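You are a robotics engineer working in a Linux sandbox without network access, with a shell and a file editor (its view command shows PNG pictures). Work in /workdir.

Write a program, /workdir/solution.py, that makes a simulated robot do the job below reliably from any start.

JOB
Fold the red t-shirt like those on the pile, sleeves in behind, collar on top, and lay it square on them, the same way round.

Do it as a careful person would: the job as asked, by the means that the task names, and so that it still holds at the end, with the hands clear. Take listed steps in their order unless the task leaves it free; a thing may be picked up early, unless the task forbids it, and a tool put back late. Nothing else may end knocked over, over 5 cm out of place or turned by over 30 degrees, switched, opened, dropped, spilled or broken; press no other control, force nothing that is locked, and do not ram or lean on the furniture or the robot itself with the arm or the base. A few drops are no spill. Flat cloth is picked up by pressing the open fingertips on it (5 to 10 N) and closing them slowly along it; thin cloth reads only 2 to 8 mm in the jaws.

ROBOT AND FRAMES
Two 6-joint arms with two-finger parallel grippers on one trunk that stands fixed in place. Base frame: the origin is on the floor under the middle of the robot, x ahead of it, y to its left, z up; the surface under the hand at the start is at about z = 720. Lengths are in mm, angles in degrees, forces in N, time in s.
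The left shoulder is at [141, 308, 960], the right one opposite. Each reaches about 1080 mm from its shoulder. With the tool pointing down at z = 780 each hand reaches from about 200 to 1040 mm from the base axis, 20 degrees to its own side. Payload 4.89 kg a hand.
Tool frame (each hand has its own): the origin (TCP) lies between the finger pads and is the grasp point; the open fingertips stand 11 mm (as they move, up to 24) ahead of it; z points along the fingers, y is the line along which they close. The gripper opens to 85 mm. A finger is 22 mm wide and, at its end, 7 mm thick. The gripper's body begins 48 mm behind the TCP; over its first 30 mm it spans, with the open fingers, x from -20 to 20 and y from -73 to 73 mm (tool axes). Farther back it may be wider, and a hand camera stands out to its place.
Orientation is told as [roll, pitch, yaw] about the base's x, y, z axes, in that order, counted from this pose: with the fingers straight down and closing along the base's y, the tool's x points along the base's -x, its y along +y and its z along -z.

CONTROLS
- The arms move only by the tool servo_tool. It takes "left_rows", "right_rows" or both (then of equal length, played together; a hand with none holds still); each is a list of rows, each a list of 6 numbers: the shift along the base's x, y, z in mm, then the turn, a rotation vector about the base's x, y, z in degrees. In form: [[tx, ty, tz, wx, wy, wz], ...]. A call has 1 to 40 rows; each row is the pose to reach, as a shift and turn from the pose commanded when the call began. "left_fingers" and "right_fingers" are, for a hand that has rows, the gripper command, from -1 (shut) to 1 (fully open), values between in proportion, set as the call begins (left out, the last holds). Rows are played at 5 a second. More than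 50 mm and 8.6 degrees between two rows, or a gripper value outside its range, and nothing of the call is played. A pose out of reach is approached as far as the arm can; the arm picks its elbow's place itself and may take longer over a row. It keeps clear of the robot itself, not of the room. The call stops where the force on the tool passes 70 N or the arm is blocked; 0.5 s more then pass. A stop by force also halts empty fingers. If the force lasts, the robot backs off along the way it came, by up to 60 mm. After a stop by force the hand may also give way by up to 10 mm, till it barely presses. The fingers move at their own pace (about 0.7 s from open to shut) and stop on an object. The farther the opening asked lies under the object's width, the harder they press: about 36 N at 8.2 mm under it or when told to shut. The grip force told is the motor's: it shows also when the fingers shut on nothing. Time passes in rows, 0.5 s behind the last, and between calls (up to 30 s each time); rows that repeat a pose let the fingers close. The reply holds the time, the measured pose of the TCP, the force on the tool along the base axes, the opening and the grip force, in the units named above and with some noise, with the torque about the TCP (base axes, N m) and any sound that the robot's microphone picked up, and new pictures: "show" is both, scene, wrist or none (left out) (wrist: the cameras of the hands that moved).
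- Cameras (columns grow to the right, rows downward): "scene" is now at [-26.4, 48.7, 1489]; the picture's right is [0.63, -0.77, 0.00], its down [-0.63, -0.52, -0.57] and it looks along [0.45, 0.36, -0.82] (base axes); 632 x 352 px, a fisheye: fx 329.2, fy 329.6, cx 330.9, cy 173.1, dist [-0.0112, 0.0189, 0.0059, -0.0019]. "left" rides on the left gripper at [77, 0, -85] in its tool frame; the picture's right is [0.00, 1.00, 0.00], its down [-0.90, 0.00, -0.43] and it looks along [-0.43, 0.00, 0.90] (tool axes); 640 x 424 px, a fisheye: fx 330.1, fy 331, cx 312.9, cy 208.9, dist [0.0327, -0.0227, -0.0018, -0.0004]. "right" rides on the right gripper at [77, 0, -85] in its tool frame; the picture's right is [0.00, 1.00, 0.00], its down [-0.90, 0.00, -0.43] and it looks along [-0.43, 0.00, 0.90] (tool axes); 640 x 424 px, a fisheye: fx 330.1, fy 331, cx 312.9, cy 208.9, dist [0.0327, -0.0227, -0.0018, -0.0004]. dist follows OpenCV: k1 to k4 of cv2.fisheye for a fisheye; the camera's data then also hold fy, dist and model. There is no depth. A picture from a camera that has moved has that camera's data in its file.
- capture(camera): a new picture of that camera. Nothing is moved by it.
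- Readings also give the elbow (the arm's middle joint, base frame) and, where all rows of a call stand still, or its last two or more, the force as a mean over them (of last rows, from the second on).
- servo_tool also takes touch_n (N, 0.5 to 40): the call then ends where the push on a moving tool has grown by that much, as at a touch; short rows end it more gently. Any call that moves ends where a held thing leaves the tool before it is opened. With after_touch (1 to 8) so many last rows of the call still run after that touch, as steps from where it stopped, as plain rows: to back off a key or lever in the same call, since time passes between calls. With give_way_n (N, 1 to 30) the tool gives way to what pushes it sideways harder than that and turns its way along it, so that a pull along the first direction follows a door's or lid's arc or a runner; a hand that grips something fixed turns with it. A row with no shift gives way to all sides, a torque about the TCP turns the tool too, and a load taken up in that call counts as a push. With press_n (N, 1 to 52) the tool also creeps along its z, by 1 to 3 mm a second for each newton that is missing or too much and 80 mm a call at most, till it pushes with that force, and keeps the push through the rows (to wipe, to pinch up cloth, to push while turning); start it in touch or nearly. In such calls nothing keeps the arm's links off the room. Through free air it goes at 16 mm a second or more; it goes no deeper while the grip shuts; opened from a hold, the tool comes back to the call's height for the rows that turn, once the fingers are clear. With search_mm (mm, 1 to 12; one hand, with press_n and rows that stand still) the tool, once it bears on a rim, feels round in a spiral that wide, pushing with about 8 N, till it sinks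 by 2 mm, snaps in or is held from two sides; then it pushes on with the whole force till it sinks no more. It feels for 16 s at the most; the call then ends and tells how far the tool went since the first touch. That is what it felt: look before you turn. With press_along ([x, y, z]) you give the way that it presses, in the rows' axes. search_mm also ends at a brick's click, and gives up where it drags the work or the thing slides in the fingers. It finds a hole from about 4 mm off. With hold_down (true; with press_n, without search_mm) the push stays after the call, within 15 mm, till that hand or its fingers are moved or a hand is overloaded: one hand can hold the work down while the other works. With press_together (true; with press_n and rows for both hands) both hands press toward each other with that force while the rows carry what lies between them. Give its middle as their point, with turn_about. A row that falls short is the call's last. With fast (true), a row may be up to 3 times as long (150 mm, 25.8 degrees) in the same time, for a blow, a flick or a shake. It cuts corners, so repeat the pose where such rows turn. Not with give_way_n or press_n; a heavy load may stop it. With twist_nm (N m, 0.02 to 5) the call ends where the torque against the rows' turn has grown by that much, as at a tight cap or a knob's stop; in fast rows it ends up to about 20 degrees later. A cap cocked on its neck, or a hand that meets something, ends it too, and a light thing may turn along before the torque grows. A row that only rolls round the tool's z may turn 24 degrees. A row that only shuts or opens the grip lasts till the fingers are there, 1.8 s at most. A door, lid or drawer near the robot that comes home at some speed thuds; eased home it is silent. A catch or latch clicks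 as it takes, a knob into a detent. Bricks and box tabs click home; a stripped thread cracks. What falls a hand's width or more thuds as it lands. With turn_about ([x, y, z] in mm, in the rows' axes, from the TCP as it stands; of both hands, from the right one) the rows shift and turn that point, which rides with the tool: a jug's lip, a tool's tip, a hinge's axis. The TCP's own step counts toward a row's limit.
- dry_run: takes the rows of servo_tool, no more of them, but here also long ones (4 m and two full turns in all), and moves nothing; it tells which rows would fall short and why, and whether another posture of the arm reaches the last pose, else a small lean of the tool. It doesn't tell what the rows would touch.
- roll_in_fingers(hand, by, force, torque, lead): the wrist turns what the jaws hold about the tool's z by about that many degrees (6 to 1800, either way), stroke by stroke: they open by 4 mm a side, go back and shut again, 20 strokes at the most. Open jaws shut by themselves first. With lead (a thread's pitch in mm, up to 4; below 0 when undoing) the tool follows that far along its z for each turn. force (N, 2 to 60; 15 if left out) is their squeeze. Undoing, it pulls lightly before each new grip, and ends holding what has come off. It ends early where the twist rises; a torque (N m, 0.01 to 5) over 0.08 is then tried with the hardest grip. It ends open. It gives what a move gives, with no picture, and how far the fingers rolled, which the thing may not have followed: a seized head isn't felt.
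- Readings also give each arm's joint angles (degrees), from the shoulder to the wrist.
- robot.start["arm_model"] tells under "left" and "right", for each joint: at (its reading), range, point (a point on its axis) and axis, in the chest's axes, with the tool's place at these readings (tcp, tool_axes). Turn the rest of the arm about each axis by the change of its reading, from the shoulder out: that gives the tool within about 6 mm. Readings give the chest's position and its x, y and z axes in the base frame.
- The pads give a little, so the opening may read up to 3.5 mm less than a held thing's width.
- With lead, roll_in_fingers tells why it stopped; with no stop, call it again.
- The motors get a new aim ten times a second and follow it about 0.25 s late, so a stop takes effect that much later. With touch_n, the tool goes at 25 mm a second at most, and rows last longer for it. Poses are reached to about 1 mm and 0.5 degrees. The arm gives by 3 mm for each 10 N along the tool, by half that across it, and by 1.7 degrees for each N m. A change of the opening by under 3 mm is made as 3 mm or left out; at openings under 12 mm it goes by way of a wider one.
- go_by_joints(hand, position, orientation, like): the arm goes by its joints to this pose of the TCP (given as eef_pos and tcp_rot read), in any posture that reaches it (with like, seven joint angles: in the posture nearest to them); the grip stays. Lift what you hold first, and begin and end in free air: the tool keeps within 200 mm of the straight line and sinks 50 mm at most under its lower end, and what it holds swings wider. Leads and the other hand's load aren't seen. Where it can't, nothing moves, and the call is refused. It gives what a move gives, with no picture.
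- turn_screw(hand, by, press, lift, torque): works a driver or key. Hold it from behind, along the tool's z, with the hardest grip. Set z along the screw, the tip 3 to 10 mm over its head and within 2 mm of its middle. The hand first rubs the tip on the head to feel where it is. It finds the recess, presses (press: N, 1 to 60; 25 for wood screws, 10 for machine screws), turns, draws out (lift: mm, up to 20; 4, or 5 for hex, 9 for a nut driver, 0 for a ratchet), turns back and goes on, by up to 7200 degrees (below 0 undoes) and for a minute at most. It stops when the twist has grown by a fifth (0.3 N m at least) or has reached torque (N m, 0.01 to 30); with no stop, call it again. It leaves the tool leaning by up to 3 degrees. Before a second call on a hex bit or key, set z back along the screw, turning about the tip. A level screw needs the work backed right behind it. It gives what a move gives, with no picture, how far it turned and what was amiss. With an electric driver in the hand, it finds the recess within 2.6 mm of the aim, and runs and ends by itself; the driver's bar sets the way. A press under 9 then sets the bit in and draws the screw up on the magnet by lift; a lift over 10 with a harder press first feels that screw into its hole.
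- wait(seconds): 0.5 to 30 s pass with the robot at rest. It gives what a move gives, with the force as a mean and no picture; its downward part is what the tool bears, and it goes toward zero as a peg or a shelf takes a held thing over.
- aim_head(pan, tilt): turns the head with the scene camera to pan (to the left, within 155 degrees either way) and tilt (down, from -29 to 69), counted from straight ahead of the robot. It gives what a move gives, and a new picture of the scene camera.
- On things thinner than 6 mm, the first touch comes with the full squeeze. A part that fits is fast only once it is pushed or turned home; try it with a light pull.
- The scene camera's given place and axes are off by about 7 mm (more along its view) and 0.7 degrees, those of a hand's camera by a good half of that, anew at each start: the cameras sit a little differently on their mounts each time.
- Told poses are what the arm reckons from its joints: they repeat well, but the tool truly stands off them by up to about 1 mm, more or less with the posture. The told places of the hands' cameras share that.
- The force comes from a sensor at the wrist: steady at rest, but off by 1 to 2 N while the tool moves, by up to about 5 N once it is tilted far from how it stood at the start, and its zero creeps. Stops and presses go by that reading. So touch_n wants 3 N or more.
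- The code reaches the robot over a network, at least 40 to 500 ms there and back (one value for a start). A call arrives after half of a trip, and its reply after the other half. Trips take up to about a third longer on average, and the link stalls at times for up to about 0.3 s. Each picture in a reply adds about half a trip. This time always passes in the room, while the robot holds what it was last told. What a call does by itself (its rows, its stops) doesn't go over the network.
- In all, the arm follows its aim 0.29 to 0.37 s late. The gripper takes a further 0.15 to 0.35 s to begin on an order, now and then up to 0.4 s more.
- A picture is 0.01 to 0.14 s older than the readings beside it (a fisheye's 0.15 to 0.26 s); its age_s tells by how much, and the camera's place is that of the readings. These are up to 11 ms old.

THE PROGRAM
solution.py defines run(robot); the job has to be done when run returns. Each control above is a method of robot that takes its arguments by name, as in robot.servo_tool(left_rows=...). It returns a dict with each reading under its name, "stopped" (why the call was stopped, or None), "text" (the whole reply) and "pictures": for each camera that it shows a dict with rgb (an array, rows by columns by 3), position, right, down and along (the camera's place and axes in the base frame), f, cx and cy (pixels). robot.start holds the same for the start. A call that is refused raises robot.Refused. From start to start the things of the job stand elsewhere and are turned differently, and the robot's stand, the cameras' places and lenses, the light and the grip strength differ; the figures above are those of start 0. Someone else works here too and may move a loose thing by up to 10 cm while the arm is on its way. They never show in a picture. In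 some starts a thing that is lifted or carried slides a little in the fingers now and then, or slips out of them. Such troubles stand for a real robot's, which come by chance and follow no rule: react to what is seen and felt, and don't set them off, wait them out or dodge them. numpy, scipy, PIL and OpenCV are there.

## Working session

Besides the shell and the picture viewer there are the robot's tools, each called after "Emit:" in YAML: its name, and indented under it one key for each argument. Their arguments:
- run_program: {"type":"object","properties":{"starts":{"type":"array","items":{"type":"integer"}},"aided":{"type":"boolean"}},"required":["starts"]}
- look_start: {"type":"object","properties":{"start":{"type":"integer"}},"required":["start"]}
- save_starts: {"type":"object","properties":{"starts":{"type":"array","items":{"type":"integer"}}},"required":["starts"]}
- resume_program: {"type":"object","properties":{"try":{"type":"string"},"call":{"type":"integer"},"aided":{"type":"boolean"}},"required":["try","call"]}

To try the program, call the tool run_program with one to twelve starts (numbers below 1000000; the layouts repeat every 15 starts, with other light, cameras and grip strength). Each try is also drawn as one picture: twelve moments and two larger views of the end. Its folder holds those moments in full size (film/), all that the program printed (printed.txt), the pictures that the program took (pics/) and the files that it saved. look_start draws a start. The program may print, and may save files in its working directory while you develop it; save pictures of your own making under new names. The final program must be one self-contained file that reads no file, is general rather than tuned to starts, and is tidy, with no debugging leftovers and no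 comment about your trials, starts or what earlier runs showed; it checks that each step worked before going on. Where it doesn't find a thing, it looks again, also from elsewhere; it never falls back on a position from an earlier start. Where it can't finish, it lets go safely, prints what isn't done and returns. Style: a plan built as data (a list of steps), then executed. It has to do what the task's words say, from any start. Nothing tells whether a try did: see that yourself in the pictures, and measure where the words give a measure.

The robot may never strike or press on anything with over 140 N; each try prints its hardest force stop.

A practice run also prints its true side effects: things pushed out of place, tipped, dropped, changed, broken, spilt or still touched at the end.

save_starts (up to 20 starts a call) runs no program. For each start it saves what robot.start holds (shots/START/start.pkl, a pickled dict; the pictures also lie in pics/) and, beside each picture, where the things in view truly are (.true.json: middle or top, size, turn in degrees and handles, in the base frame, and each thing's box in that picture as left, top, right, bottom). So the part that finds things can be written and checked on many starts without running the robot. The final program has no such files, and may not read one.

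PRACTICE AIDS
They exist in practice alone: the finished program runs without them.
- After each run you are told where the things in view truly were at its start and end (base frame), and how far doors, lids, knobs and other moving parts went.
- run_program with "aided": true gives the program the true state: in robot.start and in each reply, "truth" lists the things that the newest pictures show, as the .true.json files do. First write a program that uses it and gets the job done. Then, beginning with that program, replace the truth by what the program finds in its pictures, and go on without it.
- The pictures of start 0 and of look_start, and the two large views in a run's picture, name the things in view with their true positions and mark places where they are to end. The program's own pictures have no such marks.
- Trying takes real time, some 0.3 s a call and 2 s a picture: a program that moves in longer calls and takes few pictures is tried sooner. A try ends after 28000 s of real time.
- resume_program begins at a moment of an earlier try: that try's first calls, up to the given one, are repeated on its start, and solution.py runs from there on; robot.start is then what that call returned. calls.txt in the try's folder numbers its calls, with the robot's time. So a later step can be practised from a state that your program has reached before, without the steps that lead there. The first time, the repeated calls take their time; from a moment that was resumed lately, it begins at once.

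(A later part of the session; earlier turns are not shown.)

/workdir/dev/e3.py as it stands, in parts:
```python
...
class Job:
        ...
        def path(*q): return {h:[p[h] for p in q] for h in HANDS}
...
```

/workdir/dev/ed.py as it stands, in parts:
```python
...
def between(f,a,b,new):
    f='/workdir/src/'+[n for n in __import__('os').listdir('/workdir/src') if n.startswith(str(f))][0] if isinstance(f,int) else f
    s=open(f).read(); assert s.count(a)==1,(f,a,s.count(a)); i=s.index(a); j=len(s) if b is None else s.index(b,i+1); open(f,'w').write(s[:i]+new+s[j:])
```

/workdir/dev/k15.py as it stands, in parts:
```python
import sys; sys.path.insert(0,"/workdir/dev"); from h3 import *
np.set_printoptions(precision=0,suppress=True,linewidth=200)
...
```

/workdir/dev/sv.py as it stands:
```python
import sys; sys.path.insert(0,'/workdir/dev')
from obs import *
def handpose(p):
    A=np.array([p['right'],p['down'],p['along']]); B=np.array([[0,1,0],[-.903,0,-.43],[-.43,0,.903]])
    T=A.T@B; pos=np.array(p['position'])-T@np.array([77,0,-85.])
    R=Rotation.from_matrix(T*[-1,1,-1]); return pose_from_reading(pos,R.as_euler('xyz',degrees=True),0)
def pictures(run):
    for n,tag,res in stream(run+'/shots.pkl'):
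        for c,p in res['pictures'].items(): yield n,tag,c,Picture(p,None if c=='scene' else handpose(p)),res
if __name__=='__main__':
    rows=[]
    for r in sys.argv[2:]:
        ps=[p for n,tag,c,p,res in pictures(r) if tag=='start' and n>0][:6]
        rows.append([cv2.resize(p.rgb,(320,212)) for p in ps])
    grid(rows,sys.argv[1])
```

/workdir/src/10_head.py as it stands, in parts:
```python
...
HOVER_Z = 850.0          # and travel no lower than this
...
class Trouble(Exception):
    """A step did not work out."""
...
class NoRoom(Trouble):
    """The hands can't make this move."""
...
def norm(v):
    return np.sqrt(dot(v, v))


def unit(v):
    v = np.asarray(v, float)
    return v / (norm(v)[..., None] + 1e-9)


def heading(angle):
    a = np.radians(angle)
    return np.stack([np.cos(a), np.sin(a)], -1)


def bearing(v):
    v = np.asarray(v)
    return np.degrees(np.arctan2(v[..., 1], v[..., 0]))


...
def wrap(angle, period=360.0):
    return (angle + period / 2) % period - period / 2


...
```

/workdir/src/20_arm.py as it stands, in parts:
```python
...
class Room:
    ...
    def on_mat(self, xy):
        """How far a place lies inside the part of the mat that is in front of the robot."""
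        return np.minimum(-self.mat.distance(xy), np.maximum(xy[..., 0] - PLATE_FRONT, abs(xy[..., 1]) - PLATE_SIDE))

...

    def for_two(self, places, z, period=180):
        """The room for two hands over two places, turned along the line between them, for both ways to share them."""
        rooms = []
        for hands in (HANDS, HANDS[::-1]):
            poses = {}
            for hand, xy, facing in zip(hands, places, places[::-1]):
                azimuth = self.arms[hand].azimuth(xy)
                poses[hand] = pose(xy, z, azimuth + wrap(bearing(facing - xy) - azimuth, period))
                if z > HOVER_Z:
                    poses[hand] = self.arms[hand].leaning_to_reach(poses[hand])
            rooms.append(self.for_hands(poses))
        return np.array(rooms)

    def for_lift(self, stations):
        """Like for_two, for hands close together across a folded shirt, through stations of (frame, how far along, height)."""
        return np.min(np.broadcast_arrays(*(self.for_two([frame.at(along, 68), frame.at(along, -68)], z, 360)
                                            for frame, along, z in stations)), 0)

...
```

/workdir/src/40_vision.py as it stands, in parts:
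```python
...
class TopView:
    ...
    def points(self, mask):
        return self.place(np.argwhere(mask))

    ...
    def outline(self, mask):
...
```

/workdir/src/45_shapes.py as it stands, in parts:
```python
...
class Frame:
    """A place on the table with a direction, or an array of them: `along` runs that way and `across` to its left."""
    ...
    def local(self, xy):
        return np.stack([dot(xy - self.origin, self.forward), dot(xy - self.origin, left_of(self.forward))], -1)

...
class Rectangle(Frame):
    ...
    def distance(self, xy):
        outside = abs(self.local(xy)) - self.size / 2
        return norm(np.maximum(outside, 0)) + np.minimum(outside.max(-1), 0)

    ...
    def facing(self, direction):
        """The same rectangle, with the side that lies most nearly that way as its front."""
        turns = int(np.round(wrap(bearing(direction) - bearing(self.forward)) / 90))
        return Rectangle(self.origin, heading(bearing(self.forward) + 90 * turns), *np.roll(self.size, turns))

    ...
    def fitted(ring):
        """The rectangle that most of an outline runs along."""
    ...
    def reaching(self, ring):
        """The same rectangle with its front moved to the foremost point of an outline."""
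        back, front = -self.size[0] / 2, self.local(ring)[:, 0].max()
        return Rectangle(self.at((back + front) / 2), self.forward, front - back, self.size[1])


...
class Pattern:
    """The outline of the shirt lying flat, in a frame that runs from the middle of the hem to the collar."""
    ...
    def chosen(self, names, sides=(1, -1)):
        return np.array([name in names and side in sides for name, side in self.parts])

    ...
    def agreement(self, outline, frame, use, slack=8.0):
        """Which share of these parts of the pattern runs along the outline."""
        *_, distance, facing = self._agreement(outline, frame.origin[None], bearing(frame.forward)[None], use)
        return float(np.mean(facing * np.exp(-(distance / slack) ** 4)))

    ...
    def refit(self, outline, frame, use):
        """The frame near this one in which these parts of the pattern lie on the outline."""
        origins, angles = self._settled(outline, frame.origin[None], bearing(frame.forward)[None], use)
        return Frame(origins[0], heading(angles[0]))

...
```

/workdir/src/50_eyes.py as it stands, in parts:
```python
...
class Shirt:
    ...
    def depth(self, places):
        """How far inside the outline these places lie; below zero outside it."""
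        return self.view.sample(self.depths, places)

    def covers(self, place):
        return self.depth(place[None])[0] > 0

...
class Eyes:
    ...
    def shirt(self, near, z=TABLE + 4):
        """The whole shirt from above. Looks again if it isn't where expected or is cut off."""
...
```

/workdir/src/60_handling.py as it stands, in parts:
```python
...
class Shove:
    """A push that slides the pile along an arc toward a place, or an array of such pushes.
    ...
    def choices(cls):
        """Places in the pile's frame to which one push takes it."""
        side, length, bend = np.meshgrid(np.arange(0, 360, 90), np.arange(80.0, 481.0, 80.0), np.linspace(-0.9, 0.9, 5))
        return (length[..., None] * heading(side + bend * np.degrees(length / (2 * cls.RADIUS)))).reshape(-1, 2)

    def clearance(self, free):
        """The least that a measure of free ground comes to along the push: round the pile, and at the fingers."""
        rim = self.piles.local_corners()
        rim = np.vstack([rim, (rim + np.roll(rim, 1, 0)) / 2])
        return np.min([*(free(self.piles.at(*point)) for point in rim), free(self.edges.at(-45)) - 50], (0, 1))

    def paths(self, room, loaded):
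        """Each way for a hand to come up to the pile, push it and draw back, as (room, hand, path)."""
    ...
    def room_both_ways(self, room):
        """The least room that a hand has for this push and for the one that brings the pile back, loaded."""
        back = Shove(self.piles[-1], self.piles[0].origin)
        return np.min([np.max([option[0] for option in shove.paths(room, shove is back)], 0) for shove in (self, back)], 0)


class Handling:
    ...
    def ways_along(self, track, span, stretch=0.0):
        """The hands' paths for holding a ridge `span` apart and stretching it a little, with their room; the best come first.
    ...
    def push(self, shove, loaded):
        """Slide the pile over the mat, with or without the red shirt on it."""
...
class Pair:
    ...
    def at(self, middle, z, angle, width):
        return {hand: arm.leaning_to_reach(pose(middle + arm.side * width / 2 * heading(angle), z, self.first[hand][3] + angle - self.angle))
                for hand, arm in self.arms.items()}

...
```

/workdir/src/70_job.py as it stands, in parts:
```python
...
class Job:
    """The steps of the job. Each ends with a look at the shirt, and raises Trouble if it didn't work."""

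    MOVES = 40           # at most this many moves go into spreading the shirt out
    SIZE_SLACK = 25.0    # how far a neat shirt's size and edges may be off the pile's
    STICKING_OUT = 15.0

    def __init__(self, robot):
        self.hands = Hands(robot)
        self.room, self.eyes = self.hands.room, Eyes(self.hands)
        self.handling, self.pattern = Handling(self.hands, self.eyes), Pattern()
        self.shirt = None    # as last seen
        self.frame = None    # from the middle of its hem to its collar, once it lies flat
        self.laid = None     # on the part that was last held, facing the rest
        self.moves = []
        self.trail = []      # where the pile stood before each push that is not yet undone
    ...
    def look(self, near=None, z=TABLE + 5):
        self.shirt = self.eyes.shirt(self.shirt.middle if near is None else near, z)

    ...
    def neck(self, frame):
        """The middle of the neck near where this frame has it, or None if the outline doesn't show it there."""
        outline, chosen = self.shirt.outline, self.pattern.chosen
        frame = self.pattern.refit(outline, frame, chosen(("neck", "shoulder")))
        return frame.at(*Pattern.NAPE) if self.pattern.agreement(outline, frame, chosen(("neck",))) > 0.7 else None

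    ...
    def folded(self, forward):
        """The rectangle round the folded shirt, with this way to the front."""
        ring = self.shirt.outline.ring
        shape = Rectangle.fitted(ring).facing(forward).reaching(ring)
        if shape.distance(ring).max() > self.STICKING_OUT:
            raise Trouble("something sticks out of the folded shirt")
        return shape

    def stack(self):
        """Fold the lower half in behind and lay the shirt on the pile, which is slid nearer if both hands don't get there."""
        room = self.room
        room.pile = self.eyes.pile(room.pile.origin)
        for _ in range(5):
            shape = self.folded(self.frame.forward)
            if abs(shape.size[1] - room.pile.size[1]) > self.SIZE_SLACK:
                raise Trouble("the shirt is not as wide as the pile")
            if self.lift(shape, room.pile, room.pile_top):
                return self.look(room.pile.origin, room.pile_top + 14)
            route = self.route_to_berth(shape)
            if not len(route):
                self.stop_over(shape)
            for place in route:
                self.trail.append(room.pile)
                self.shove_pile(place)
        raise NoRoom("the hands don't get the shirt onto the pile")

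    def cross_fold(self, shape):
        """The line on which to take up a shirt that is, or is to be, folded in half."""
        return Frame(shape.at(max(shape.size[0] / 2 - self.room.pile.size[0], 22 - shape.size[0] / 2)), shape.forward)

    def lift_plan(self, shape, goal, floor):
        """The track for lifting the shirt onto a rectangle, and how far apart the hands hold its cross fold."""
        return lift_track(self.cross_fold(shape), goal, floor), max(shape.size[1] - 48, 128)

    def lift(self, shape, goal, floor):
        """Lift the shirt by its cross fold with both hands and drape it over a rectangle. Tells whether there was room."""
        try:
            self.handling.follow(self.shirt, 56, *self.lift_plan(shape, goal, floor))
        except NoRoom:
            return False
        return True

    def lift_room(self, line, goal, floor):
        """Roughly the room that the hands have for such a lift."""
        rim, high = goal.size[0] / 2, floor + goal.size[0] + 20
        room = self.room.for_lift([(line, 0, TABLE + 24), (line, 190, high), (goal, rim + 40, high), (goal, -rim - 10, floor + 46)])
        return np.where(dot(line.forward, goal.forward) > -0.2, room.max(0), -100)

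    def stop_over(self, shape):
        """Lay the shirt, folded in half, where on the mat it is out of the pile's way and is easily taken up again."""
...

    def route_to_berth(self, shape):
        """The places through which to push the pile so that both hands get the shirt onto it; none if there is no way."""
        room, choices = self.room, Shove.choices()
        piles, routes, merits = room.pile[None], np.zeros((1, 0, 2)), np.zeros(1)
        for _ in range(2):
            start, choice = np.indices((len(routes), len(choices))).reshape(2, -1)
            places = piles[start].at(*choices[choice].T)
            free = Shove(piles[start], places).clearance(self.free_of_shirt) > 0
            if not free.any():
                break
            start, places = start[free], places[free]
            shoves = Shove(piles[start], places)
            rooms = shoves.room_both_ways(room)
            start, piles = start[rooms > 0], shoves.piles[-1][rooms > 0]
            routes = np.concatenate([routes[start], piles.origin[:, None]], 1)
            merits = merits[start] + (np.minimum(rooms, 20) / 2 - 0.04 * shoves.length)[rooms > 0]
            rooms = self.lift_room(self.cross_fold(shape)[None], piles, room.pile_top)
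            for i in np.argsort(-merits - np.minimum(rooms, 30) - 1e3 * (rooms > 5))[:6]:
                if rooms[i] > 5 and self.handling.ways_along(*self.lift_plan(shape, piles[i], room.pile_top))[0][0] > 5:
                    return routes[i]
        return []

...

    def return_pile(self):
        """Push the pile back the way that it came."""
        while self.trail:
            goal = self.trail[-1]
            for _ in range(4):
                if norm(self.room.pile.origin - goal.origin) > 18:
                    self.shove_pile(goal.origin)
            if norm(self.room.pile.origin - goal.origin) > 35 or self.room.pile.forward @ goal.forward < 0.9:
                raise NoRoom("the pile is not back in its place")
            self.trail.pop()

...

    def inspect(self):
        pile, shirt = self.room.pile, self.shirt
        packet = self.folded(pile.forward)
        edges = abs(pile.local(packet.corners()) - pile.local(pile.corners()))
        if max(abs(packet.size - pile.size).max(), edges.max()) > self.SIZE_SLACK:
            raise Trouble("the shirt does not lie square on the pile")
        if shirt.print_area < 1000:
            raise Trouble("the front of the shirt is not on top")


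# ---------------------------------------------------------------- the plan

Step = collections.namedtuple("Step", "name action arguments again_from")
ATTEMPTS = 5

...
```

```bash
cd /workdir && export OMP_NUM_THREADS=1 && cp -r src old/src_e && cat > /tmp/e1.py <<'EOF'
import sys; sys.path.insert(0,'/workdir/dev'); from ed import *
sub(20,'''    def for_two(self, places, z, period=180):
        """The room for two hands over two places, turned along the line between them, for both ways to share them."""''',
'''    def for_two(self, places, z, period=180, parted=0.0):
        """The room for two hands over two places, turned along the line between them, for both ways to share them."""''')
sub(20,'''azimuth + wrap(bearing(facing - xy) - azimuth, period))
''','''azimuth + wrap(bearing(facing - xy) - azimuth, period), parted * unit(facing - xy))
''')
sub(20,'''        return np.min(np.broadcast_arrays(*(self.for_two([frame.at(along, 68), frame.at(along, -68)], z, 360)
                                            for frame, along, z in stations)), 0)''',
'''        return np.min(np.broadcast_arrays(*(self.for_two([frame.at(along, 68), frame.at(along, -68)], z, 360, 8 * (z > HOVER_Z))
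                                            for frame, along, z in stations)), 0)''')
sub(60,'np.arange(80.0, 481.0, 80.0), np.linspace(-0.9, 0.9, 5))','np.arange(40.0, 481.0, 40.0), np.linspace(-0.9, 0.9, 5))')
sub(70,'(goal, -rim - 10, floor + 46)])','(goal, -rim - 10, floor + 100)])')
between(70,'''        room.pile = self.eyes.pile(room.pile.origin)
        for _ in range(5):''','''    def cross_fold''','''        room.pile = self.eyes.pile(room.pile.origin)
        for _ in range(5):
            shape = self.folded(self.frame.forward)
            if abs(shape.size[1] - room.pile.size[1]) > self.SIZE_SLACK:
                raise Trouble("the shirt is not as wide as the pile")
            if self.lift(shape, room.pile, room.pile_top):
                return self.look(room.pile.origin, room.pile_top + 14)
            route = self.route_to_berth(shape)
            if route is not None:
                self.trail.append(room.pile)
                self.shove_pile(route[0])
            elif shape.size[0] > 1.5 * room.pile.size[0]:
                self.stop_over(shape)
            else:
                break
        raise NoRoom("the hands don't get the shirt onto the pile")

''')
between(70,'''    def route_to_berth''','''    def return_pile''','''    def berth_merit(self, shape, piles):
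        """Rates places of the pile for the lift onto it: by the hands' room, their reach and how far the shirt is turned."""
        reach = np.max([norm(piles.at(80) - arm.base[:2]) for arm in self.room.arms.values()], 0)
        merit, near = -0.1 * np.maximum(reach, 950) - 0.15 * abs(wrap(bearing(piles.forward) - bearing(shape.forward))), reach < 1150
        merit[~near] -= 200
        merit[near] += np.minimum(self.lift_room(self.cross_fold(shape)[None], piles[near], self.room.pile_top), 20)
        return merit

    def route_to_berth(self, shape):
        """The places through which to push the pile so that both hands get the shirt onto it; None if there is no way."""
        room, choices, found = self.room, Shove.choices(), []
        piles, routes, merits = room.pile[None], np.zeros((1, 0, 2)), np.zeros(1)
        for _ in range(2):
            start, choice = np.indices((len(routes), len(choices))).reshape(2, -1)
            places = piles[start].at(*choices[choice].T)
            shoves = Shove(piles[start], places)
            clear = shoves.clearance(self.free_of_shirt)
            merits, free = merits[start] + np.minimum(clear, 15) / 2 - 0.02 * shoves.length - 25, np.flatnonzero(clear > 0)
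            berths = self.berth_merit(shape, shoves.piles[-1][free])
            best = np.argsort(-merits[free] - berths)[:len(choices)]
            rooms = Shove(piles[start[free[best]]], places[free[best]]).room_both_ways(room)
            best, rooms = best[rooms > -4], rooms[rooms > -4]
            piles, merits = shoves.piles[-1][free[best]], merits[free[best]] + np.minimum(rooms, 15) / 2
            routes = np.concatenate([routes[start[free[best]]], piles.origin[:, None]], 1)
            found += zip(merits + berths[best], routes, (piles[i] for i in range(len(routes))))
        for _, route, berth in sorted(found, key=lambda option: -option[0])[:12]:
            if self.handling.ways_along(*self.lift_plan(shape, berth, room.pile_top))[0][0] > -5:
                return route
        return None

    def shove_pile(self, place):
        """Push the pile toward a place and see where it has gone. With the red shirt on it, that shows where."""
        room, pile = self.room, self.room.pile
        shove, seat = Shove(pile, place), pile.local(self.shirt.points.mean(0))
        loaded = self.shirt.covers(pile.origin)
        if not loaded and shove.clearance(self.free_of_shirt) < -25:
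            raise NoRoom("the shirt lies in the pile's way")
        self.handling.push(shove, loaded)
        room.pile = shove.piles[-1]
        if loaded:
            self.look(room.pile.origin, room.pile_top + 14)
            room.pile.origin = room.pile.origin + self.shirt.points.mean(0) - room.pile.at(*seat)
        else:
            room.pile = self.eyes.pile(room.pile.origin)

''')
EOF
python3 /tmp/e1.py
cat > dev/k16.py <<'EOF'
import sys,time; sys.path.insert(0,'/workdir/dev'); from off import *
np.set_printoptions(precision=0,suppress=True,linewidth=200)
rng=np.random.default_rng(int(__import__('os').environ.get('SEED',0)))
def go(J,sh):
    P=J.room.pile; print('strip',sh.origin,round(bearing(sh.forward)),'pile',P.origin,round(bearing(P.forward)))
    for k in range(5):
        P=J.room.pile; o=J.handling.ways_along(*J.lift_plan(sh,P,762))
        if o[0][0]>-15: print('     lift',round(o[0][0]),'left lean',norm(o[0][1]['left'][:,4:]).max().round(),o[0][1]['left'][-2,4:],'right',o[0][1]['right'][-2,4:],'turn',round(wrap(bearing(P.forward)-bearing(sh.forward)))); return
        t=time.process_time(); r=J.route_to_berth(sh); t=time.process_time()-t
        if r is None: print('   none',round(t,1)); return
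        s=Shove(P,r[0]); Q=s.piles[-1]; b=Shove(Q,P.origin)
        print('   route',r.round().tolist(),'cpu',round(t,1),'->',round(bearing(Q.forward)),'clear',round(s.clearance(J.free_of_shirt)),'forth',round(max(o[0] for o in s.paths(J.room,False))),'back',round(max(o[0] for o in b.paths(J.room,True))))
        J.room.pile=Rectangle(Q.origin+rng.normal(0,7,2),heading(bearing(Q.forward)+rng.normal(0,2)),*Q.size)
for a in sys.argv[1:]:
    if ':' in a:
        run,n=a.split(':'); J=at('022_start'+run,int(n)); sh=Rectangle.fitted(J.shirt.outline.ring).facing(J.frame.forward).reaching(J.shirt.outline.ring)
    else:
        l,x,y,h=map(float,a.split(',')); J=job(int(l)); R=J.room; sh=Rectangle(Frame((x,y),heading(h)).at(212,-25),heading(h),425,187.)
        J.free_of_shirt=lambda xy:np.minimum(R.on_mat(xy)-10,sh.distance(xy)-30)
    go(J,sh)
EOF
python3 dev/k16.py 17:107 23:109 11,345,-158,-23 11,345,-158,-23 11,360,-170,-15 11,330,-180,-30
```

```text
strip [ 599. -126.] 1 pile [ 382. -682.] -55
   route [[572.0, -377.0]] cpu 1.2 -> -9 clear 14 forth 66 back 130
     lift 12 left lean 36.0 [28. -4.] right [28. -4.] turn -8
strip [ 586. -136.] -16 pile [ 216. -755.] -55
   route [[522.0, -384.0]] cpu 1.2 -> -24 clear 19 forth 55 back 93
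     lift 8 left lean 40.0 [ 26. -11.] right [ 14. -11.] turn -7
strip [ 530. -264.] -23 pile [ 173. -756.] -21
   route [[245.0, -791.0], [432.0, -484.0]] cpu 1.2 -> -31 clear 37 forth -1 back 31
   route [[405.0, -549.0], [442.0, -478.0]] cpu 1.3 -> -33 clear 53 forth 73 back 81
   route [[437.0, -484.0]] cpu 1.3 -> -27 clear 13 forth 82 back 120
     lift 13 left lean 52.0 [-4. -7.] right [0. 8.] turn -7
strip [ 530. -264.] -23 pile [ 173. -756.] -21
   route [[245.0, -791.0], [432.0, -484.0]] cpu 1.1 -> -31 clear 37 forth -1 back 31
   route [[430.0, -490.0]] cpu 1.3 -> -32 clear 12 forth 73 back 72
     lift 12 left lean 60.0 [0. 0.] right [0. 0.] turn -9
strip [ 558. -249.] -15 pile [ 173. -756.] -21
   route [[245.0, -791.0], [432.0, -484.0]] cpu 1.1 -> -31 clear 37 forth -1 back 31
   route [[438.0, -486.0]] cpu 1.3 -> -31 clear 15 forth 73 back 79
     lift 9 left lean 64.0 [0. 0.] right [0. 0.] turn -17
strip [ 501. -308.] -30 pile [ 173. -756.] -21
   route [[245.0, -791.0], [411.0, -518.0]] cpu 2.2 -> -31 clear 37 forth -1 back 31
   route [[403.0, -520.0]] cpu 2.3 -> -31 clear 13 forth 69 back 68
     lift 5 left lean 63.0 [ -6. -10.] right [-10.  -9.] turn -1
```

```bash
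cd /workdir && export OMP_NUM_THREADS=1 && cat dev/fin.py; cat dev/obs.py; cat dev/rec.py; ls runs | tail -22; tail -5 runs/022_start18/log.txt | cut -c1-400; cat runs/022_start18/printed.txt | tail -5 | cut -c1-300; ls runs/022_start18
```

```text
"""fin.py out RUN... : every view of a packet on the pile, against the true pile"""
import sys,re,ast; sys.path.insert(0,'/workdir/dev')
from sv import *
ims=[]
for r in sys.argv[2:]:
  O=[(o,dict(MORE)) for o in observations('runs/'+r)]
  t=[t for q in stream(f'runs/{r}/shots.pkl') for t in q[2].get('truth') or [] if 'teal' in t['name']]
  last=-99
  for (tag,n,ps,T),M in O:
    if M['z']<760 or n-last<7: continue
    last=n
    S=Rectangle(M['pile'].mean(0),unit(M['pile'][0]-M['pile'][1]),norm(M['pile'][0]-M['pile'][1]),norm(M['pile'][1]-M['pile'][2])); row=[]
    P=Rectangle(t[-1]['centre'][:2],heading(t[-1]['yaw']+90),229,189) if t else Rectangle(S.origin,S.forward,229,189)
    sh=Shirt(TopView(ps,P.origin,220,772,1.)); L=P.local(sh.outline.ring); K=Rectangle.fitted(sh.outline.ring).facing(P.forward)
    print(r,n,tag[:4],f"back {L[:,0].min()+114.5:4.0f} front {L[:,0].max()-114.5:4.0f} right {L[:,1].min()+94.5:4.0f} left {L[:,1].max()-94.5:4.0f} fit {K.size.round()} turn {wrap(bearing(K.forward)-bearing(P.forward)):.1f} out {K.distance(sh.outline.ring).max():.0f}",
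          *([f"| mid {P.local(np.array(T['centre'][:2])).round()} top {T['top_z']} hem {P.local(np.array(T['own_corners'])[:2,:2]).round().tolist()} neck {P.local(np.array(T['neck'][:2])).round()} pile {P.local(S.origin).round()} {wrap(bearing(S.forward)-bearing(P.forward)):.1f}"] if T else []))
    g=np.arange(160,-160,-1.); pts=P.at(g[:,None]+0*g,g[None]+0*g[:,None]); v=TopView(ps,P.origin,240,772,1.); im=cv2.remap(v.rgb,v.cells(pts)[...,::-1].astype('f4'),None,cv2.INTER_LINEAR)
    cv2.rectangle(im,(160-94,160-114),(160+94,160+114),(255,255,255),1); cv2.putText(im,f"{r} #{n} {tag[:4]}",(2,12),0,.45,(255,255,255))
    if T:
        for c,q in zip(((0,255,255),(0,255,255),(255,255,0),(255,255,0)),T['own_corners']): cv2.circle(im,tuple((160-P.local(np.array(q[:2]))[::-1]).astype(int).tolist()),2,c,-1)
    ims.append(im)
grid([ims[i:i+4] for i in range(0,len(ims),4)],sys.argv[1])
import glob,pickle,types,sys
exec(''.join(open(f).read() for f in sorted(glob.glob('/workdir/src/[1-5]*.py'))))
def stream(f):
    with open(f,'rb') as h:
        while True:
            try: yield pickle.load(h)
            except EOFError: return
def pic(d):
    p=Picture.__new__(Picture); p.__dict__.update(d); return p
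def observations(run):
    for tag,n,ps,T,*more in stream(run+'/obs.pkl'):
        MORE.clear(); MORE.update(*more); yield tag,n,[pic(p) for p in ps],T
MORE={}
def tile(pics,T,label,half=320,cell=2.5,z=723,mid=None,marks=True):
    if mid is None:
        v=TopView(pics,(580,0),800,z,5.); P=v.points(largest_patch(v.colours.red)); mid=(P.min(0)+P.max(0))/2
    v=TopView(pics,mid,half,z,cell); im=np.ascontiguousarray(v.rgb[::-1,::-1]); n=len(im)
    px=lambda p:tuple(int(round(x)) for x in (n-1-v.cells(np.array(p)[:2]))[::-1])
    if T and marks:
        for c,p in zip(((0,255,255),(0,255,255),(255,255,0),(255,255,0),(255,255,255)),T['own_corners']+[T['neck']]): cv2.circle(im,px(p),2,c,-1)
    cv2.putText(im,label,(2,12),0,.42,(255,255,255),1); return im,px
def grid(rows,out):
    n=max(map(len,rows)); z=np.zeros_like(rows[0][0])
    cv2.imwrite(out,np.vstack([np.hstack(r+[z]*(n-len(r))) for r in rows])[...,::-1])
if __name__=='__main__':
    grid([[tile(ps,T,f"{r.split('start')[1]} {tag} #{n} {T['lies_open'] if T else ''}",300,2.8)[0] for tag,n,ps,T in observations(r) if tag!='heap'][:8] for r in sys.argv[2:]],sys.argv[1])

# ======== practice only
import pickle, time, sys, traceback
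_log=open('log.txt','w'); _obs=open('obs.pkl','wb'); np.set_printoptions(precision=1,suppress=True,linewidth=200)
def log(*a): print(*a,file=_log,flush=True)
class Rec:
    def __init__(s,robot):
        global REC; REC=s
        s._r=robot; s.start=robot.start; s.Refused=robot.Refused; s.tag='start'; s.t0=time.time(); s.n=0; s.truth=None; s.t=robot.start.get('t'); s.all={}
        s.f=open('shots.pkl','wb'); s.keep('start',robot.start)
    def keep(s,name,res):
        for t in res.get('truth') or []:
            s.all[t['name']]=t
            if 'red' in t['name']: s.truth=t
        if res.get('pictures'): pickle.dump((s.n,s.tag,res),s.f); s.f.flush()
    def __getattr__(s,name):
        def call(**k):
            res=getattr(s._r,name)(**k)
            if name=='dry_run': log('   dry:',res['text'][:400].replace('\n',' / ')); return res
            s.n+=1; s.keep(name,res); s.t=res.get('t',s.t)
            if 'left_eef_pos' in res:
                o=' '.join(f'{a}={round(v,2) if isinstance(v,float) else v}' for a,v in k.items() if 'rows' not in a and a!='fast').replace('_fingers','')
                f=lambda v:' '.join(f'{x:.0f}' for x in v)
                st=res['stopped'] or ''
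                log(f"#{s.n} [{time.time()-s.t0:.0f}] t={res['t']} n={max([len(v) for a,v in k.items() if 'rows' in a] or [0])} {o} {'touch' if 'as much as' in st else 'STOP '+st[:200] if st else ''}",
                    *[f"|{h[0]} {f(res[h+'_eef_pos'][:2])} {res[h+'_eef_pos'][2]} r {f(res[h+'_tcp_rot'])} F {f(res[h+'_force'])} w{res[h+'_gripper_width']}" for h in HANDS if h+'_rows' in k])
                extra=[l for l in res['text'].split('\n') if not l.startswith(('t:','left_','right_','chest','head','stopped')) and 'joints allow' not in l and l.strip() and 'picture' not in l]
                if extra: log('     ',' / '.join(extra)[:300])
            return res
        return call
_LAST=[]
def _keep(cls):
    init=cls.__init__
    def f(s,pictures,*a): init(s,pictures,*a); s.pictures=pictures
    cls.__init__=f
_keep(TopView)
class Late(BaseException): pass
def _fmt(x):
    if isinstance(x,Rectangle): return f'R({x.origin.round(1)} {bearing(x.forward):.1f} {x.size.round(1)})'
    if isinstance(x,Frame): return f'F({x.origin.round(1)} {bearing(x.forward):.1f})'
    if isinstance(x,tuple): return '('+' '.join(map(_fmt,x))+')'
    if isinstance(x,(float,np.floating)): return f'{x:.2f}'
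    if isinstance(x,np.ndarray): return str(x) if x.size<7 else ''
    return str(x) if isinstance(x,(int,str,np.bool_,type(None))) else ''
def _trace(cls,name,tag=True):
    f=getattr(cls,name)
    def g(s,*a,**k):
        if tag: REC.tag=name; log('>>',name,*map(_fmt,a))
        try: r=f(s,*a,**k)
        except Trouble as e: log('!! trouble in',name,e); raise
        if r is not None or not tag: log('  =',name,_fmt(r))
        return r
    setattr(cls,name,g)
def _looked(f):
    def g(s,*a,**k):
        r=f(s,*a,**k); sh=s.shirt; T=REC.truth
        log('OBS',REC.tag,REC.n,sh.middle,'area',sh.area,'print',sh.print_area,{k:v for k,v in (T or {}).items() if k not in('name','corners','box')})
        pickle.dump((REC.tag,REC.n,[vars(p) for p in sh.view.pictures],T,dict(z=sh.view.z,middle=sh.middle,pile=s.room.pile.corners(),top=s.room.pile_top)),_obs); _obs.flush()
        F=lambda f:None if f is None else [*f.origin.round(1).tolist(),round(float(bearing(f.forward)),2),*getattr(f,'size',np.zeros(0)).round(1).tolist()]
        log('CTX',REC.n,dict(at=s.hands.at['left'][:3].round().tolist(),right=s.hands.at['right'][:3].round().tolist(),error={h:v.round(2).tolist() for h,v in s.eyes.error.items()},mat=F(s.room.mat),pile=F(s.room.pile),top=float(s.room.pile_top),near=sh.middle.round().tolist(),z=float(sh.view.z),frame=F(s.frame),laid=F(s.laid),moves=[m and m.__func__.label for m in s.moves]))
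        if REC.t>CAP: raise Late()
        return r
    return g
CAP=1e9
Job.look=_looked(Job.look)
for _n in [n for n in vars(Job) if not n.endswith(('room','plan')) and n.startswith(('hold_','fold_','turn_','survey','draw_','stack','stop_','shove_','return_','route_','lift','take_','inspect','smooth','square'))]: _trace(Job,_n); getattr(Job,_n).label=_n
for _c,_ns in ((Job,'neck flat_frame folded'),(Eyes,'mat pile has_moved spot_pile'),(Handling,'feel_height put_down'),(Hands,'can_follow'),(Pattern,'find_sleeve'),(Outline,'edge')):
    for _n in _ns.split(): _trace(_c,_n,False)
_fh=Pattern.find_hem
def _find_hem(o): r=_fh(o); log('  = find_hem',_fmt(r)); return r
Pattern.find_hem=staticmethod(_find_hem)
_pu=Handling.push
def _push(s,sh,*a): log('  push',_fmt(sh.piles[0]),'->',_fmt(sh.piles[-1]),a); r=_pu(s,sh,*a); return r
Handling.push=_push
def resumed(robot):
    """a Job for a resumed try, from the embedded context"""
    now=robot.wait(seconds=0.5); c=min(CTX,key=lambda c:norm(np.array(c['at'])-now['left_eef_pos'])+norm(np.array(c.get('right',now['right_eef_pos']))-now['right_eef_pos'])); log('context',c)
    p=dict(rgb=np.zeros((9,9,3),'u1'),position=np.zeros(3),right=[1,0,0],down=[0,1,0],along=[0,0,1],f=9,cx=4,cy=4)
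    robot.start=dict(now,arm_model=ARM_MODEL,pictures={h:p for h in (*HANDS,'scene')}); robot.start['chest position']=[0,0,960.]
    J=Job(robot); J.eyes.mount={h:np.array([77.,0,-85]) for h in HANDS}; J.eyes.error={h:np.array(v) for h,v in c['error'].items()}
    R=lambda q:q and (Rectangle(q[:2],heading(q[2]),*q[3:]) if q[3:] else Frame(q[:2],heading(q[2]))); J.room.set_mat(R(c['mat'])); J.room.pile=R(c['pile']); J.room.pile_top=c.get('top',762.)
    J.frame,J.laid=R(c.get('frame')),R(c.get('laid')); J.moves=[m and getattr(J,m) for m in c.get('moves',[])]
    return J,c
def guarded(f):
    try: f()
    except Late: log('LATE'); print('late')
    except Exception: log(traceback.format_exc()); print(traceback.format_exc()[-600:])
    log('TRUTH',{k:(t['centre'],t.get('yaw')) for k,t in REC.all.items()}); print('t',REC.t)
015_start8
015_start9
016_start13
017_start13
018_start13
019_start13
020_start13
021_start13
022_start15
022_start16
022_start17
022_start18
022_start19
022_start20
022_start21
022_start23
022_start25
022_start26
022_start27
022_start28
023_start17
024_start17
OBS lift 120 [ 609.  -305.9] area 42132.0 print 4960.0 {'centre': [602.0, -302.0, 773.0], 'top_z': 798.0, 'own_corners': [[699.0, -245.0, 767.0], [685.0, -360.0, 776.0], [661.0, -273.0, 776.0], [650.0, -313.0, 767.0]], 'lies_open': 0.3, 'neck': [716.0, -312.0, 763.0]}
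CTX 120 {'at': [501.0, -60.0, 1220.0], 'right': [519.0, -372.0, 1220.0], 'error': {'left': [0.75, 2.91], 'right': [-1.49, -0.2]}, 'mat': [591.8, -8.1, 89.52, 1200.9, 795.4], 'pile': [609.0, -301.9, -1.44, 227.2, 188.2], 'top': 761.5003655395093, 'near': [609.0, -306.0], 'z': 775.5003655395093, 'frame': [330.9, 151.9, 1.36], 'laid': [351.8, 111.9, 0.0], 'moves': [None, 'draw_out', 'hold_by_ends', '
>> inspect
  = folded R([ 612.5 -302.1] -3.9 [218.4 195. ])
TRUTH {'red t-shirt': ([602.0, -302.0, 773.0], None), 'folded teal t-shirt': ([609.0, -300.0, 751.0], -92.0), 'folded yellow t-shirt': ([607.0, -299.0, 730.0], -94.0)}
The folded shirt lies on the pile.
t 234.2
calls.txt
film
film.png
log.txt
obs.pkl
pics
printed.txt
shots.pkl
solution.py
```

```bash
cd /workdir && export OMP_NUM_THREADS=1 && rm -f view/*.png && python3 dev/fin.py view/a.png 022_start15 022_start16 022_start17 022_start18 022_start19 022_start20 022_start21 022_start23 022_start25 022_start27 022_start28 024_start17 2>&1 | cut -c1-260
```

```text
022_start15 166 lift back   -7 front    4 right  -36 left   10 fit [221. 208.] turn -1.4 out 22 | mid [-11.  -5.] top 794.0 hem [[69.0, 37.0], [68.0, -86.0]] neck [106.  -1.] pile [-1. -0.] -0.2
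022_start16 131 haul back    3 front   13 right  -40 left    0 fit [199. 209.] turn -14.7 out 12 | mid [  6. -13.] top 801.0 hem [[125.0, 33.0], [82.0, -84.0]] neck [106. -43.] pile [-3.  0.] 0.7
022_start16 242 lift back    0 front  -11 right   -8 left   15 fit [204. 199.] turn -0.9 out 11 | mid [-12.   2.] top 796.0 hem [[91.0, 35.0], [85.0, -71.0]] neck [98. 14.] pile [-4. -1.] -0.2
022_start17 131 haul back   19 front    9 right  -13 left   24 fit [198. 216.] turn -5.2 out 15 | mid [11.  8.] top 802.0 hem [[107.0, 79.0], [96.0, -56.0]] neck [120.  -4.] pile [ 4. 12.] 6.0
022_start18 120 lift back    4 front   -1 right  -18 left   10 fit [213. 197.] turn -1.8 out 10 | mid [-7. -2.] top 798.0 hem [[88.0, 58.0], [78.0, -57.0]] neck [107.  -8.] pile [ 0. -2.] 0.6
022_start19 146 haul back    5 front   11 right  -28 left  -16 fit [198. 197.] turn -7.0 out 15 | mid [  0. -18.] top 810.0 hem [[113.0, 15.0], [51.0, -95.0]] neck [110. -41.] pile [ 0. -3.] 0.8
022_start20 134 haul back    3 front   -2 right  -24 left    8 fit [202. 214.] turn -0.3 out 16 | mid [-8. -7.] top 805.0 hem [[88.0, 59.0], [73.0, -49.0]] neck [ 98. -21.] pile [-2. -3.] -0.2
022_start23 133 haul back    2 front    9 right  -29 left    5 fit [212. 205.] turn -5.4 out 10 | mid [-1. -4.] top 798.0 hem [[99.0, 37.0], [74.0, -88.0]] neck [112.  -9.] pile [ 1. -3.] -0.1
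022_start25 129 lift back   -6 front   -9 right  -12 left    1 fit [214. 192.] turn 0.3 out 10 | mid [-13.  -6.] top 798.0 hem [[61.0, 32.0], [73.0, -49.0]] neck [100. -13.] pile [-3. -1.] 1.2
022_start27 120 lift back   -5 front   -9 right  -11 left    7 fit [211. 193.] turn 1.9 out 10 | mid [-16.  -1.] top 799.0 hem [[85.0, 53.0], [84.0, -61.0]] neck [96.  3.] pile [-3. -0.] 0.6
022_start28 124 lift back   -7 front   -5 right  -17 left    5 fit [213. 194.] turn 0.3 out 15 | mid [-15.  -4.] top 797.0 hem [[85.0, 32.0], [83.0, -82.0]] neck [101.   9.] pile [-2.  1.] 1.7
024_start17 33 lift back   -8 front  -12 right  -27 left   10 fit [210. 211.] turn 2.6 out 12 | mid [-17.  -6.] top 794.0 hem [[72.0, 39.0], [81.0, -70.0]] neck [90.  6.] pile [-2. -3.] 0.3
024_start17 42 shov back  199 front  164 right   16 left   67 fit [173. 197.] turn 24.1 out 26 | mid [212.  48.] top 792.0 hem [[279.0, 119.0], [326.0, 21.0]] neck [311.  95.] pile [226.  58.] 29.8
Traceback (most recent call last):
  File "/workdir/dev/fin.py", line 14, in <module>
    sh=Shirt(TopView(ps,P.origin,220,772,1.)); L=P.local(sh.outline.ring); K=Rectangle.fitted(sh.outline.ring).facing(P.forward)
  File "<string>", line 727, in __init__
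obs.Trouble: the red shirt is not in sight
```

View /workdir/view/a.png

```text
The path /workdir/view/a.png does not exist. Please provide a valid path.
```

```bash
cd /workdir && export OMP_NUM_THREADS=1 && python3 dev/fin.py view/a.png 022_start15 022_start16 022_start17 022_start18 022_start19 022_start20 022_start21 022_start23 022_start25 022_start27 022_start28 >/dev/null 2>&1; ls view
```

```text
a.png
```

View /workdir/view/a.png

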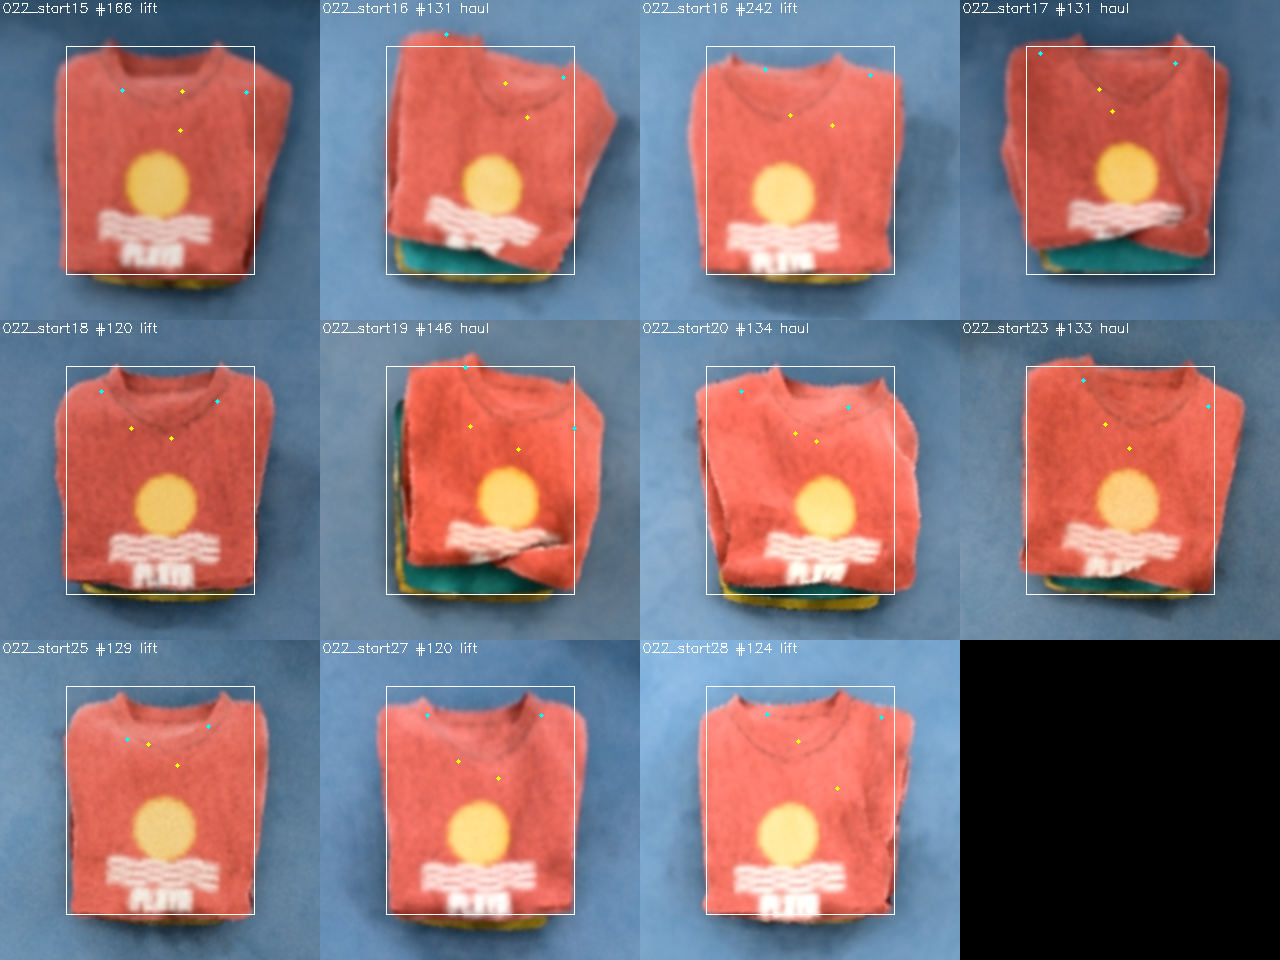

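```bash
cd /workdir && export OMP_NUM_THREADS=1 && cat > /tmp/e2.py <<'EOF'
import sys; sys.path.insert(0,'/workdir/dev'); from ed import *
between(70,'''    def inspect(self):''','''# ---------------------------------------------------------------- the plan''','''    def inspect(self):
        pile, shirt = self.room.pile, self.shirt
        local = pile.local(shirt.outline.ring)
        beyond = np.array([-local.min(0), local.max(0)]) - pile.size / 2 - self.BULGE
        bare = shirt.view.colours.dyed & (shirt.depth(shirt.view.grid) < -40) & (pile.distance(shirt.view.grid) < 100)
        if max(abs(beyond).max(), abs(beyond.sum(0)).max()) > self.SIZE_SLACK - 2 or bare.sum() * shirt.view.cell ** 2 > 1500:
            raise Trouble("the shirt does not lie square on the pile")
        packet = self.folded(pile.forward)
        nape = self.neck(Frame(packet.at(packet.size[0] / 2 - Pattern.HORN[0]), packet.forward))
        if shirt.print_area < 1000 or nape is None or abs(packet.local(nape)[1]) > 22:
            raise Trouble("the collar does not show in the middle on top")


''')
sub(70,'''    STICKING_OUT = 15.0
''','''    STICKING_OUT = 15.0
    BULGE = 3.0          # a thick edge looks this much farther out than it is
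''')
sub(70,"max(shape.size[0] / 2 - self.room.pile.size[0], 22 - shape.size[0] / 2)","max(shape.size[0] / 2 - self.room.pile.size[0] - 6, 22 - shape.size[0] / 2)")
EOF
python3 /tmp/e2.py
cat > dev/k17.py <<'EOF'
import sys,re; sys.path.insert(0,'/workdir/dev'); from off import *
np.set_printoptions(precision=0,suppress=True,linewidth=200)
for a in sys.argv[1:]:
    run,n=a.split(':'); J=at(run,int(n)); P=J.room.pile; sh=J.shirt
    local=P.local(sh.outline.ring); beyond=np.array([-local.min(0),local.max(0)])-P.size/2
    ring=sh.outline.ring; K=Rectangle.fitted(ring).facing(P.forward).reaching(ring)
    F=Frame(K.at(K.size[0]/2-Pattern.HORN[0]),K.forward); F2=J.pattern.refit(sh.outline,F,J.pattern.chosen(("neck","shoulder")))
    bare=sh.view.colours.dyed&(sh.depth(sh.view.grid)<-40)&(P.distance(sh.view.grid)<100)
    try: J.inspect(); r='OK'
    except Trouble as e: r=str(e)
    print(a,'pile',P.size,'beyond',beyond.T.ravel(),'sum',beyond.sum(0),'out',round(K.distance(ring).max()),'neck agree',round(J.pattern.agreement(sh.outline,F2,J.pattern.chosen(("neck",))),2),K.local(F2.at(*Pattern.NAPE)),'bare',bare.sum()*4,r)
EOF
python3 dev/k17.py 022_start16:242 022_start18:120 022_start25:129 022_start27:120 022_start28:124 022_start15:166 022_start16:131 022_start17:131 022_start19:146 022_start20:134 022_start23:133 024_start17:33 $(grep -o '^CTX [0-9]*' runs/024_start17/log.txt | tail -1 | sed 's/CTX /024_start17:/')
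```

```text
022_start16:242 pile [226. 187.] beyond [-2. -9.  7. 16.] sum [-11.  23.] out 8 neck agree 1.0 [90.  9.] bare 0 OK
022_start18:120 pile [227. 188.] beyond [-4. -3. 16. 10.] sum [-8. 26.] out 11 neck agree 0.99 [93. -6.] bare 0 OK
022_start25:129 pile [224. 185.] beyond [ 5. -6. 13.  1.] sum [-1. 14.] out 5 neck agree 1.0 [94. -7.] bare 0 OK
022_start27:120 pile [226. 186.] beyond [ 2. -9. 11.  8.] sum [-6. 19.] out 9 neck agree 0.99 [91.  2.] bare 0 OK
022_start28:124 pile [228. 187.] beyond [ 4. -7. 19.  4.] sum [-3. 22.] out 14 neck agree 0.98 [93.  9.] bare 0 OK
022_start15:166 pile [230. 191.] beyond [ 5.  0. 34.  8.] sum [ 5. 42.] out 21 neck agree 0.99 [99.  2.] bare 0 the shirt does not lie square on the pile
022_start16:131 pile [225. 188.] beyond [-5. 17. 41. -1.] sum [12. 40.] out 11 neck agree 0.95 [88. -5.] bare 0 the shirt does not lie square on the pile
022_start17:131 pile [227. 189.] beyond [-6.  7. 32. 10.] sum [ 1. 42.] out 10 neck agree 0.95 [87. -1.] bare 0 the shirt does not lie square on the pile
022_start19:146 pile [227. 187.] beyond [ -3.   8.  26. -14.] sum [ 5. 12.] out 11 neck agree 0.89 [82. -6.] bare 0 OK
022_start20:134 pile [228. 190.] beyond [-2. -8. 20.  8.] sum [-10.  28.] out 6 neck agree 0.99 [ 85. -10.] bare 0 OK
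022_start23:133 pile [231. 192.] beyond [-3.  5. 23.  6.] sum [ 2. 29.] out 29 neck agree 0.97 [85.  4.] bare 0 something sticks out of the folded shirt
024_start17:33 pile [229. 189.] beyond [  5. -12.  23.  12.] sum [-7. 35.] out 12 neck agree 0.99 [94.  8.] bare 0 the shirt does not lie square on the pile
024_start17:50 pile [229. 189.] beyond [ 7. -9. 26. 13.] sum [-2. 40.] out 10 neck agree 0.99 [93.  7.] bare 0 the shirt does not lie square on the pile
```

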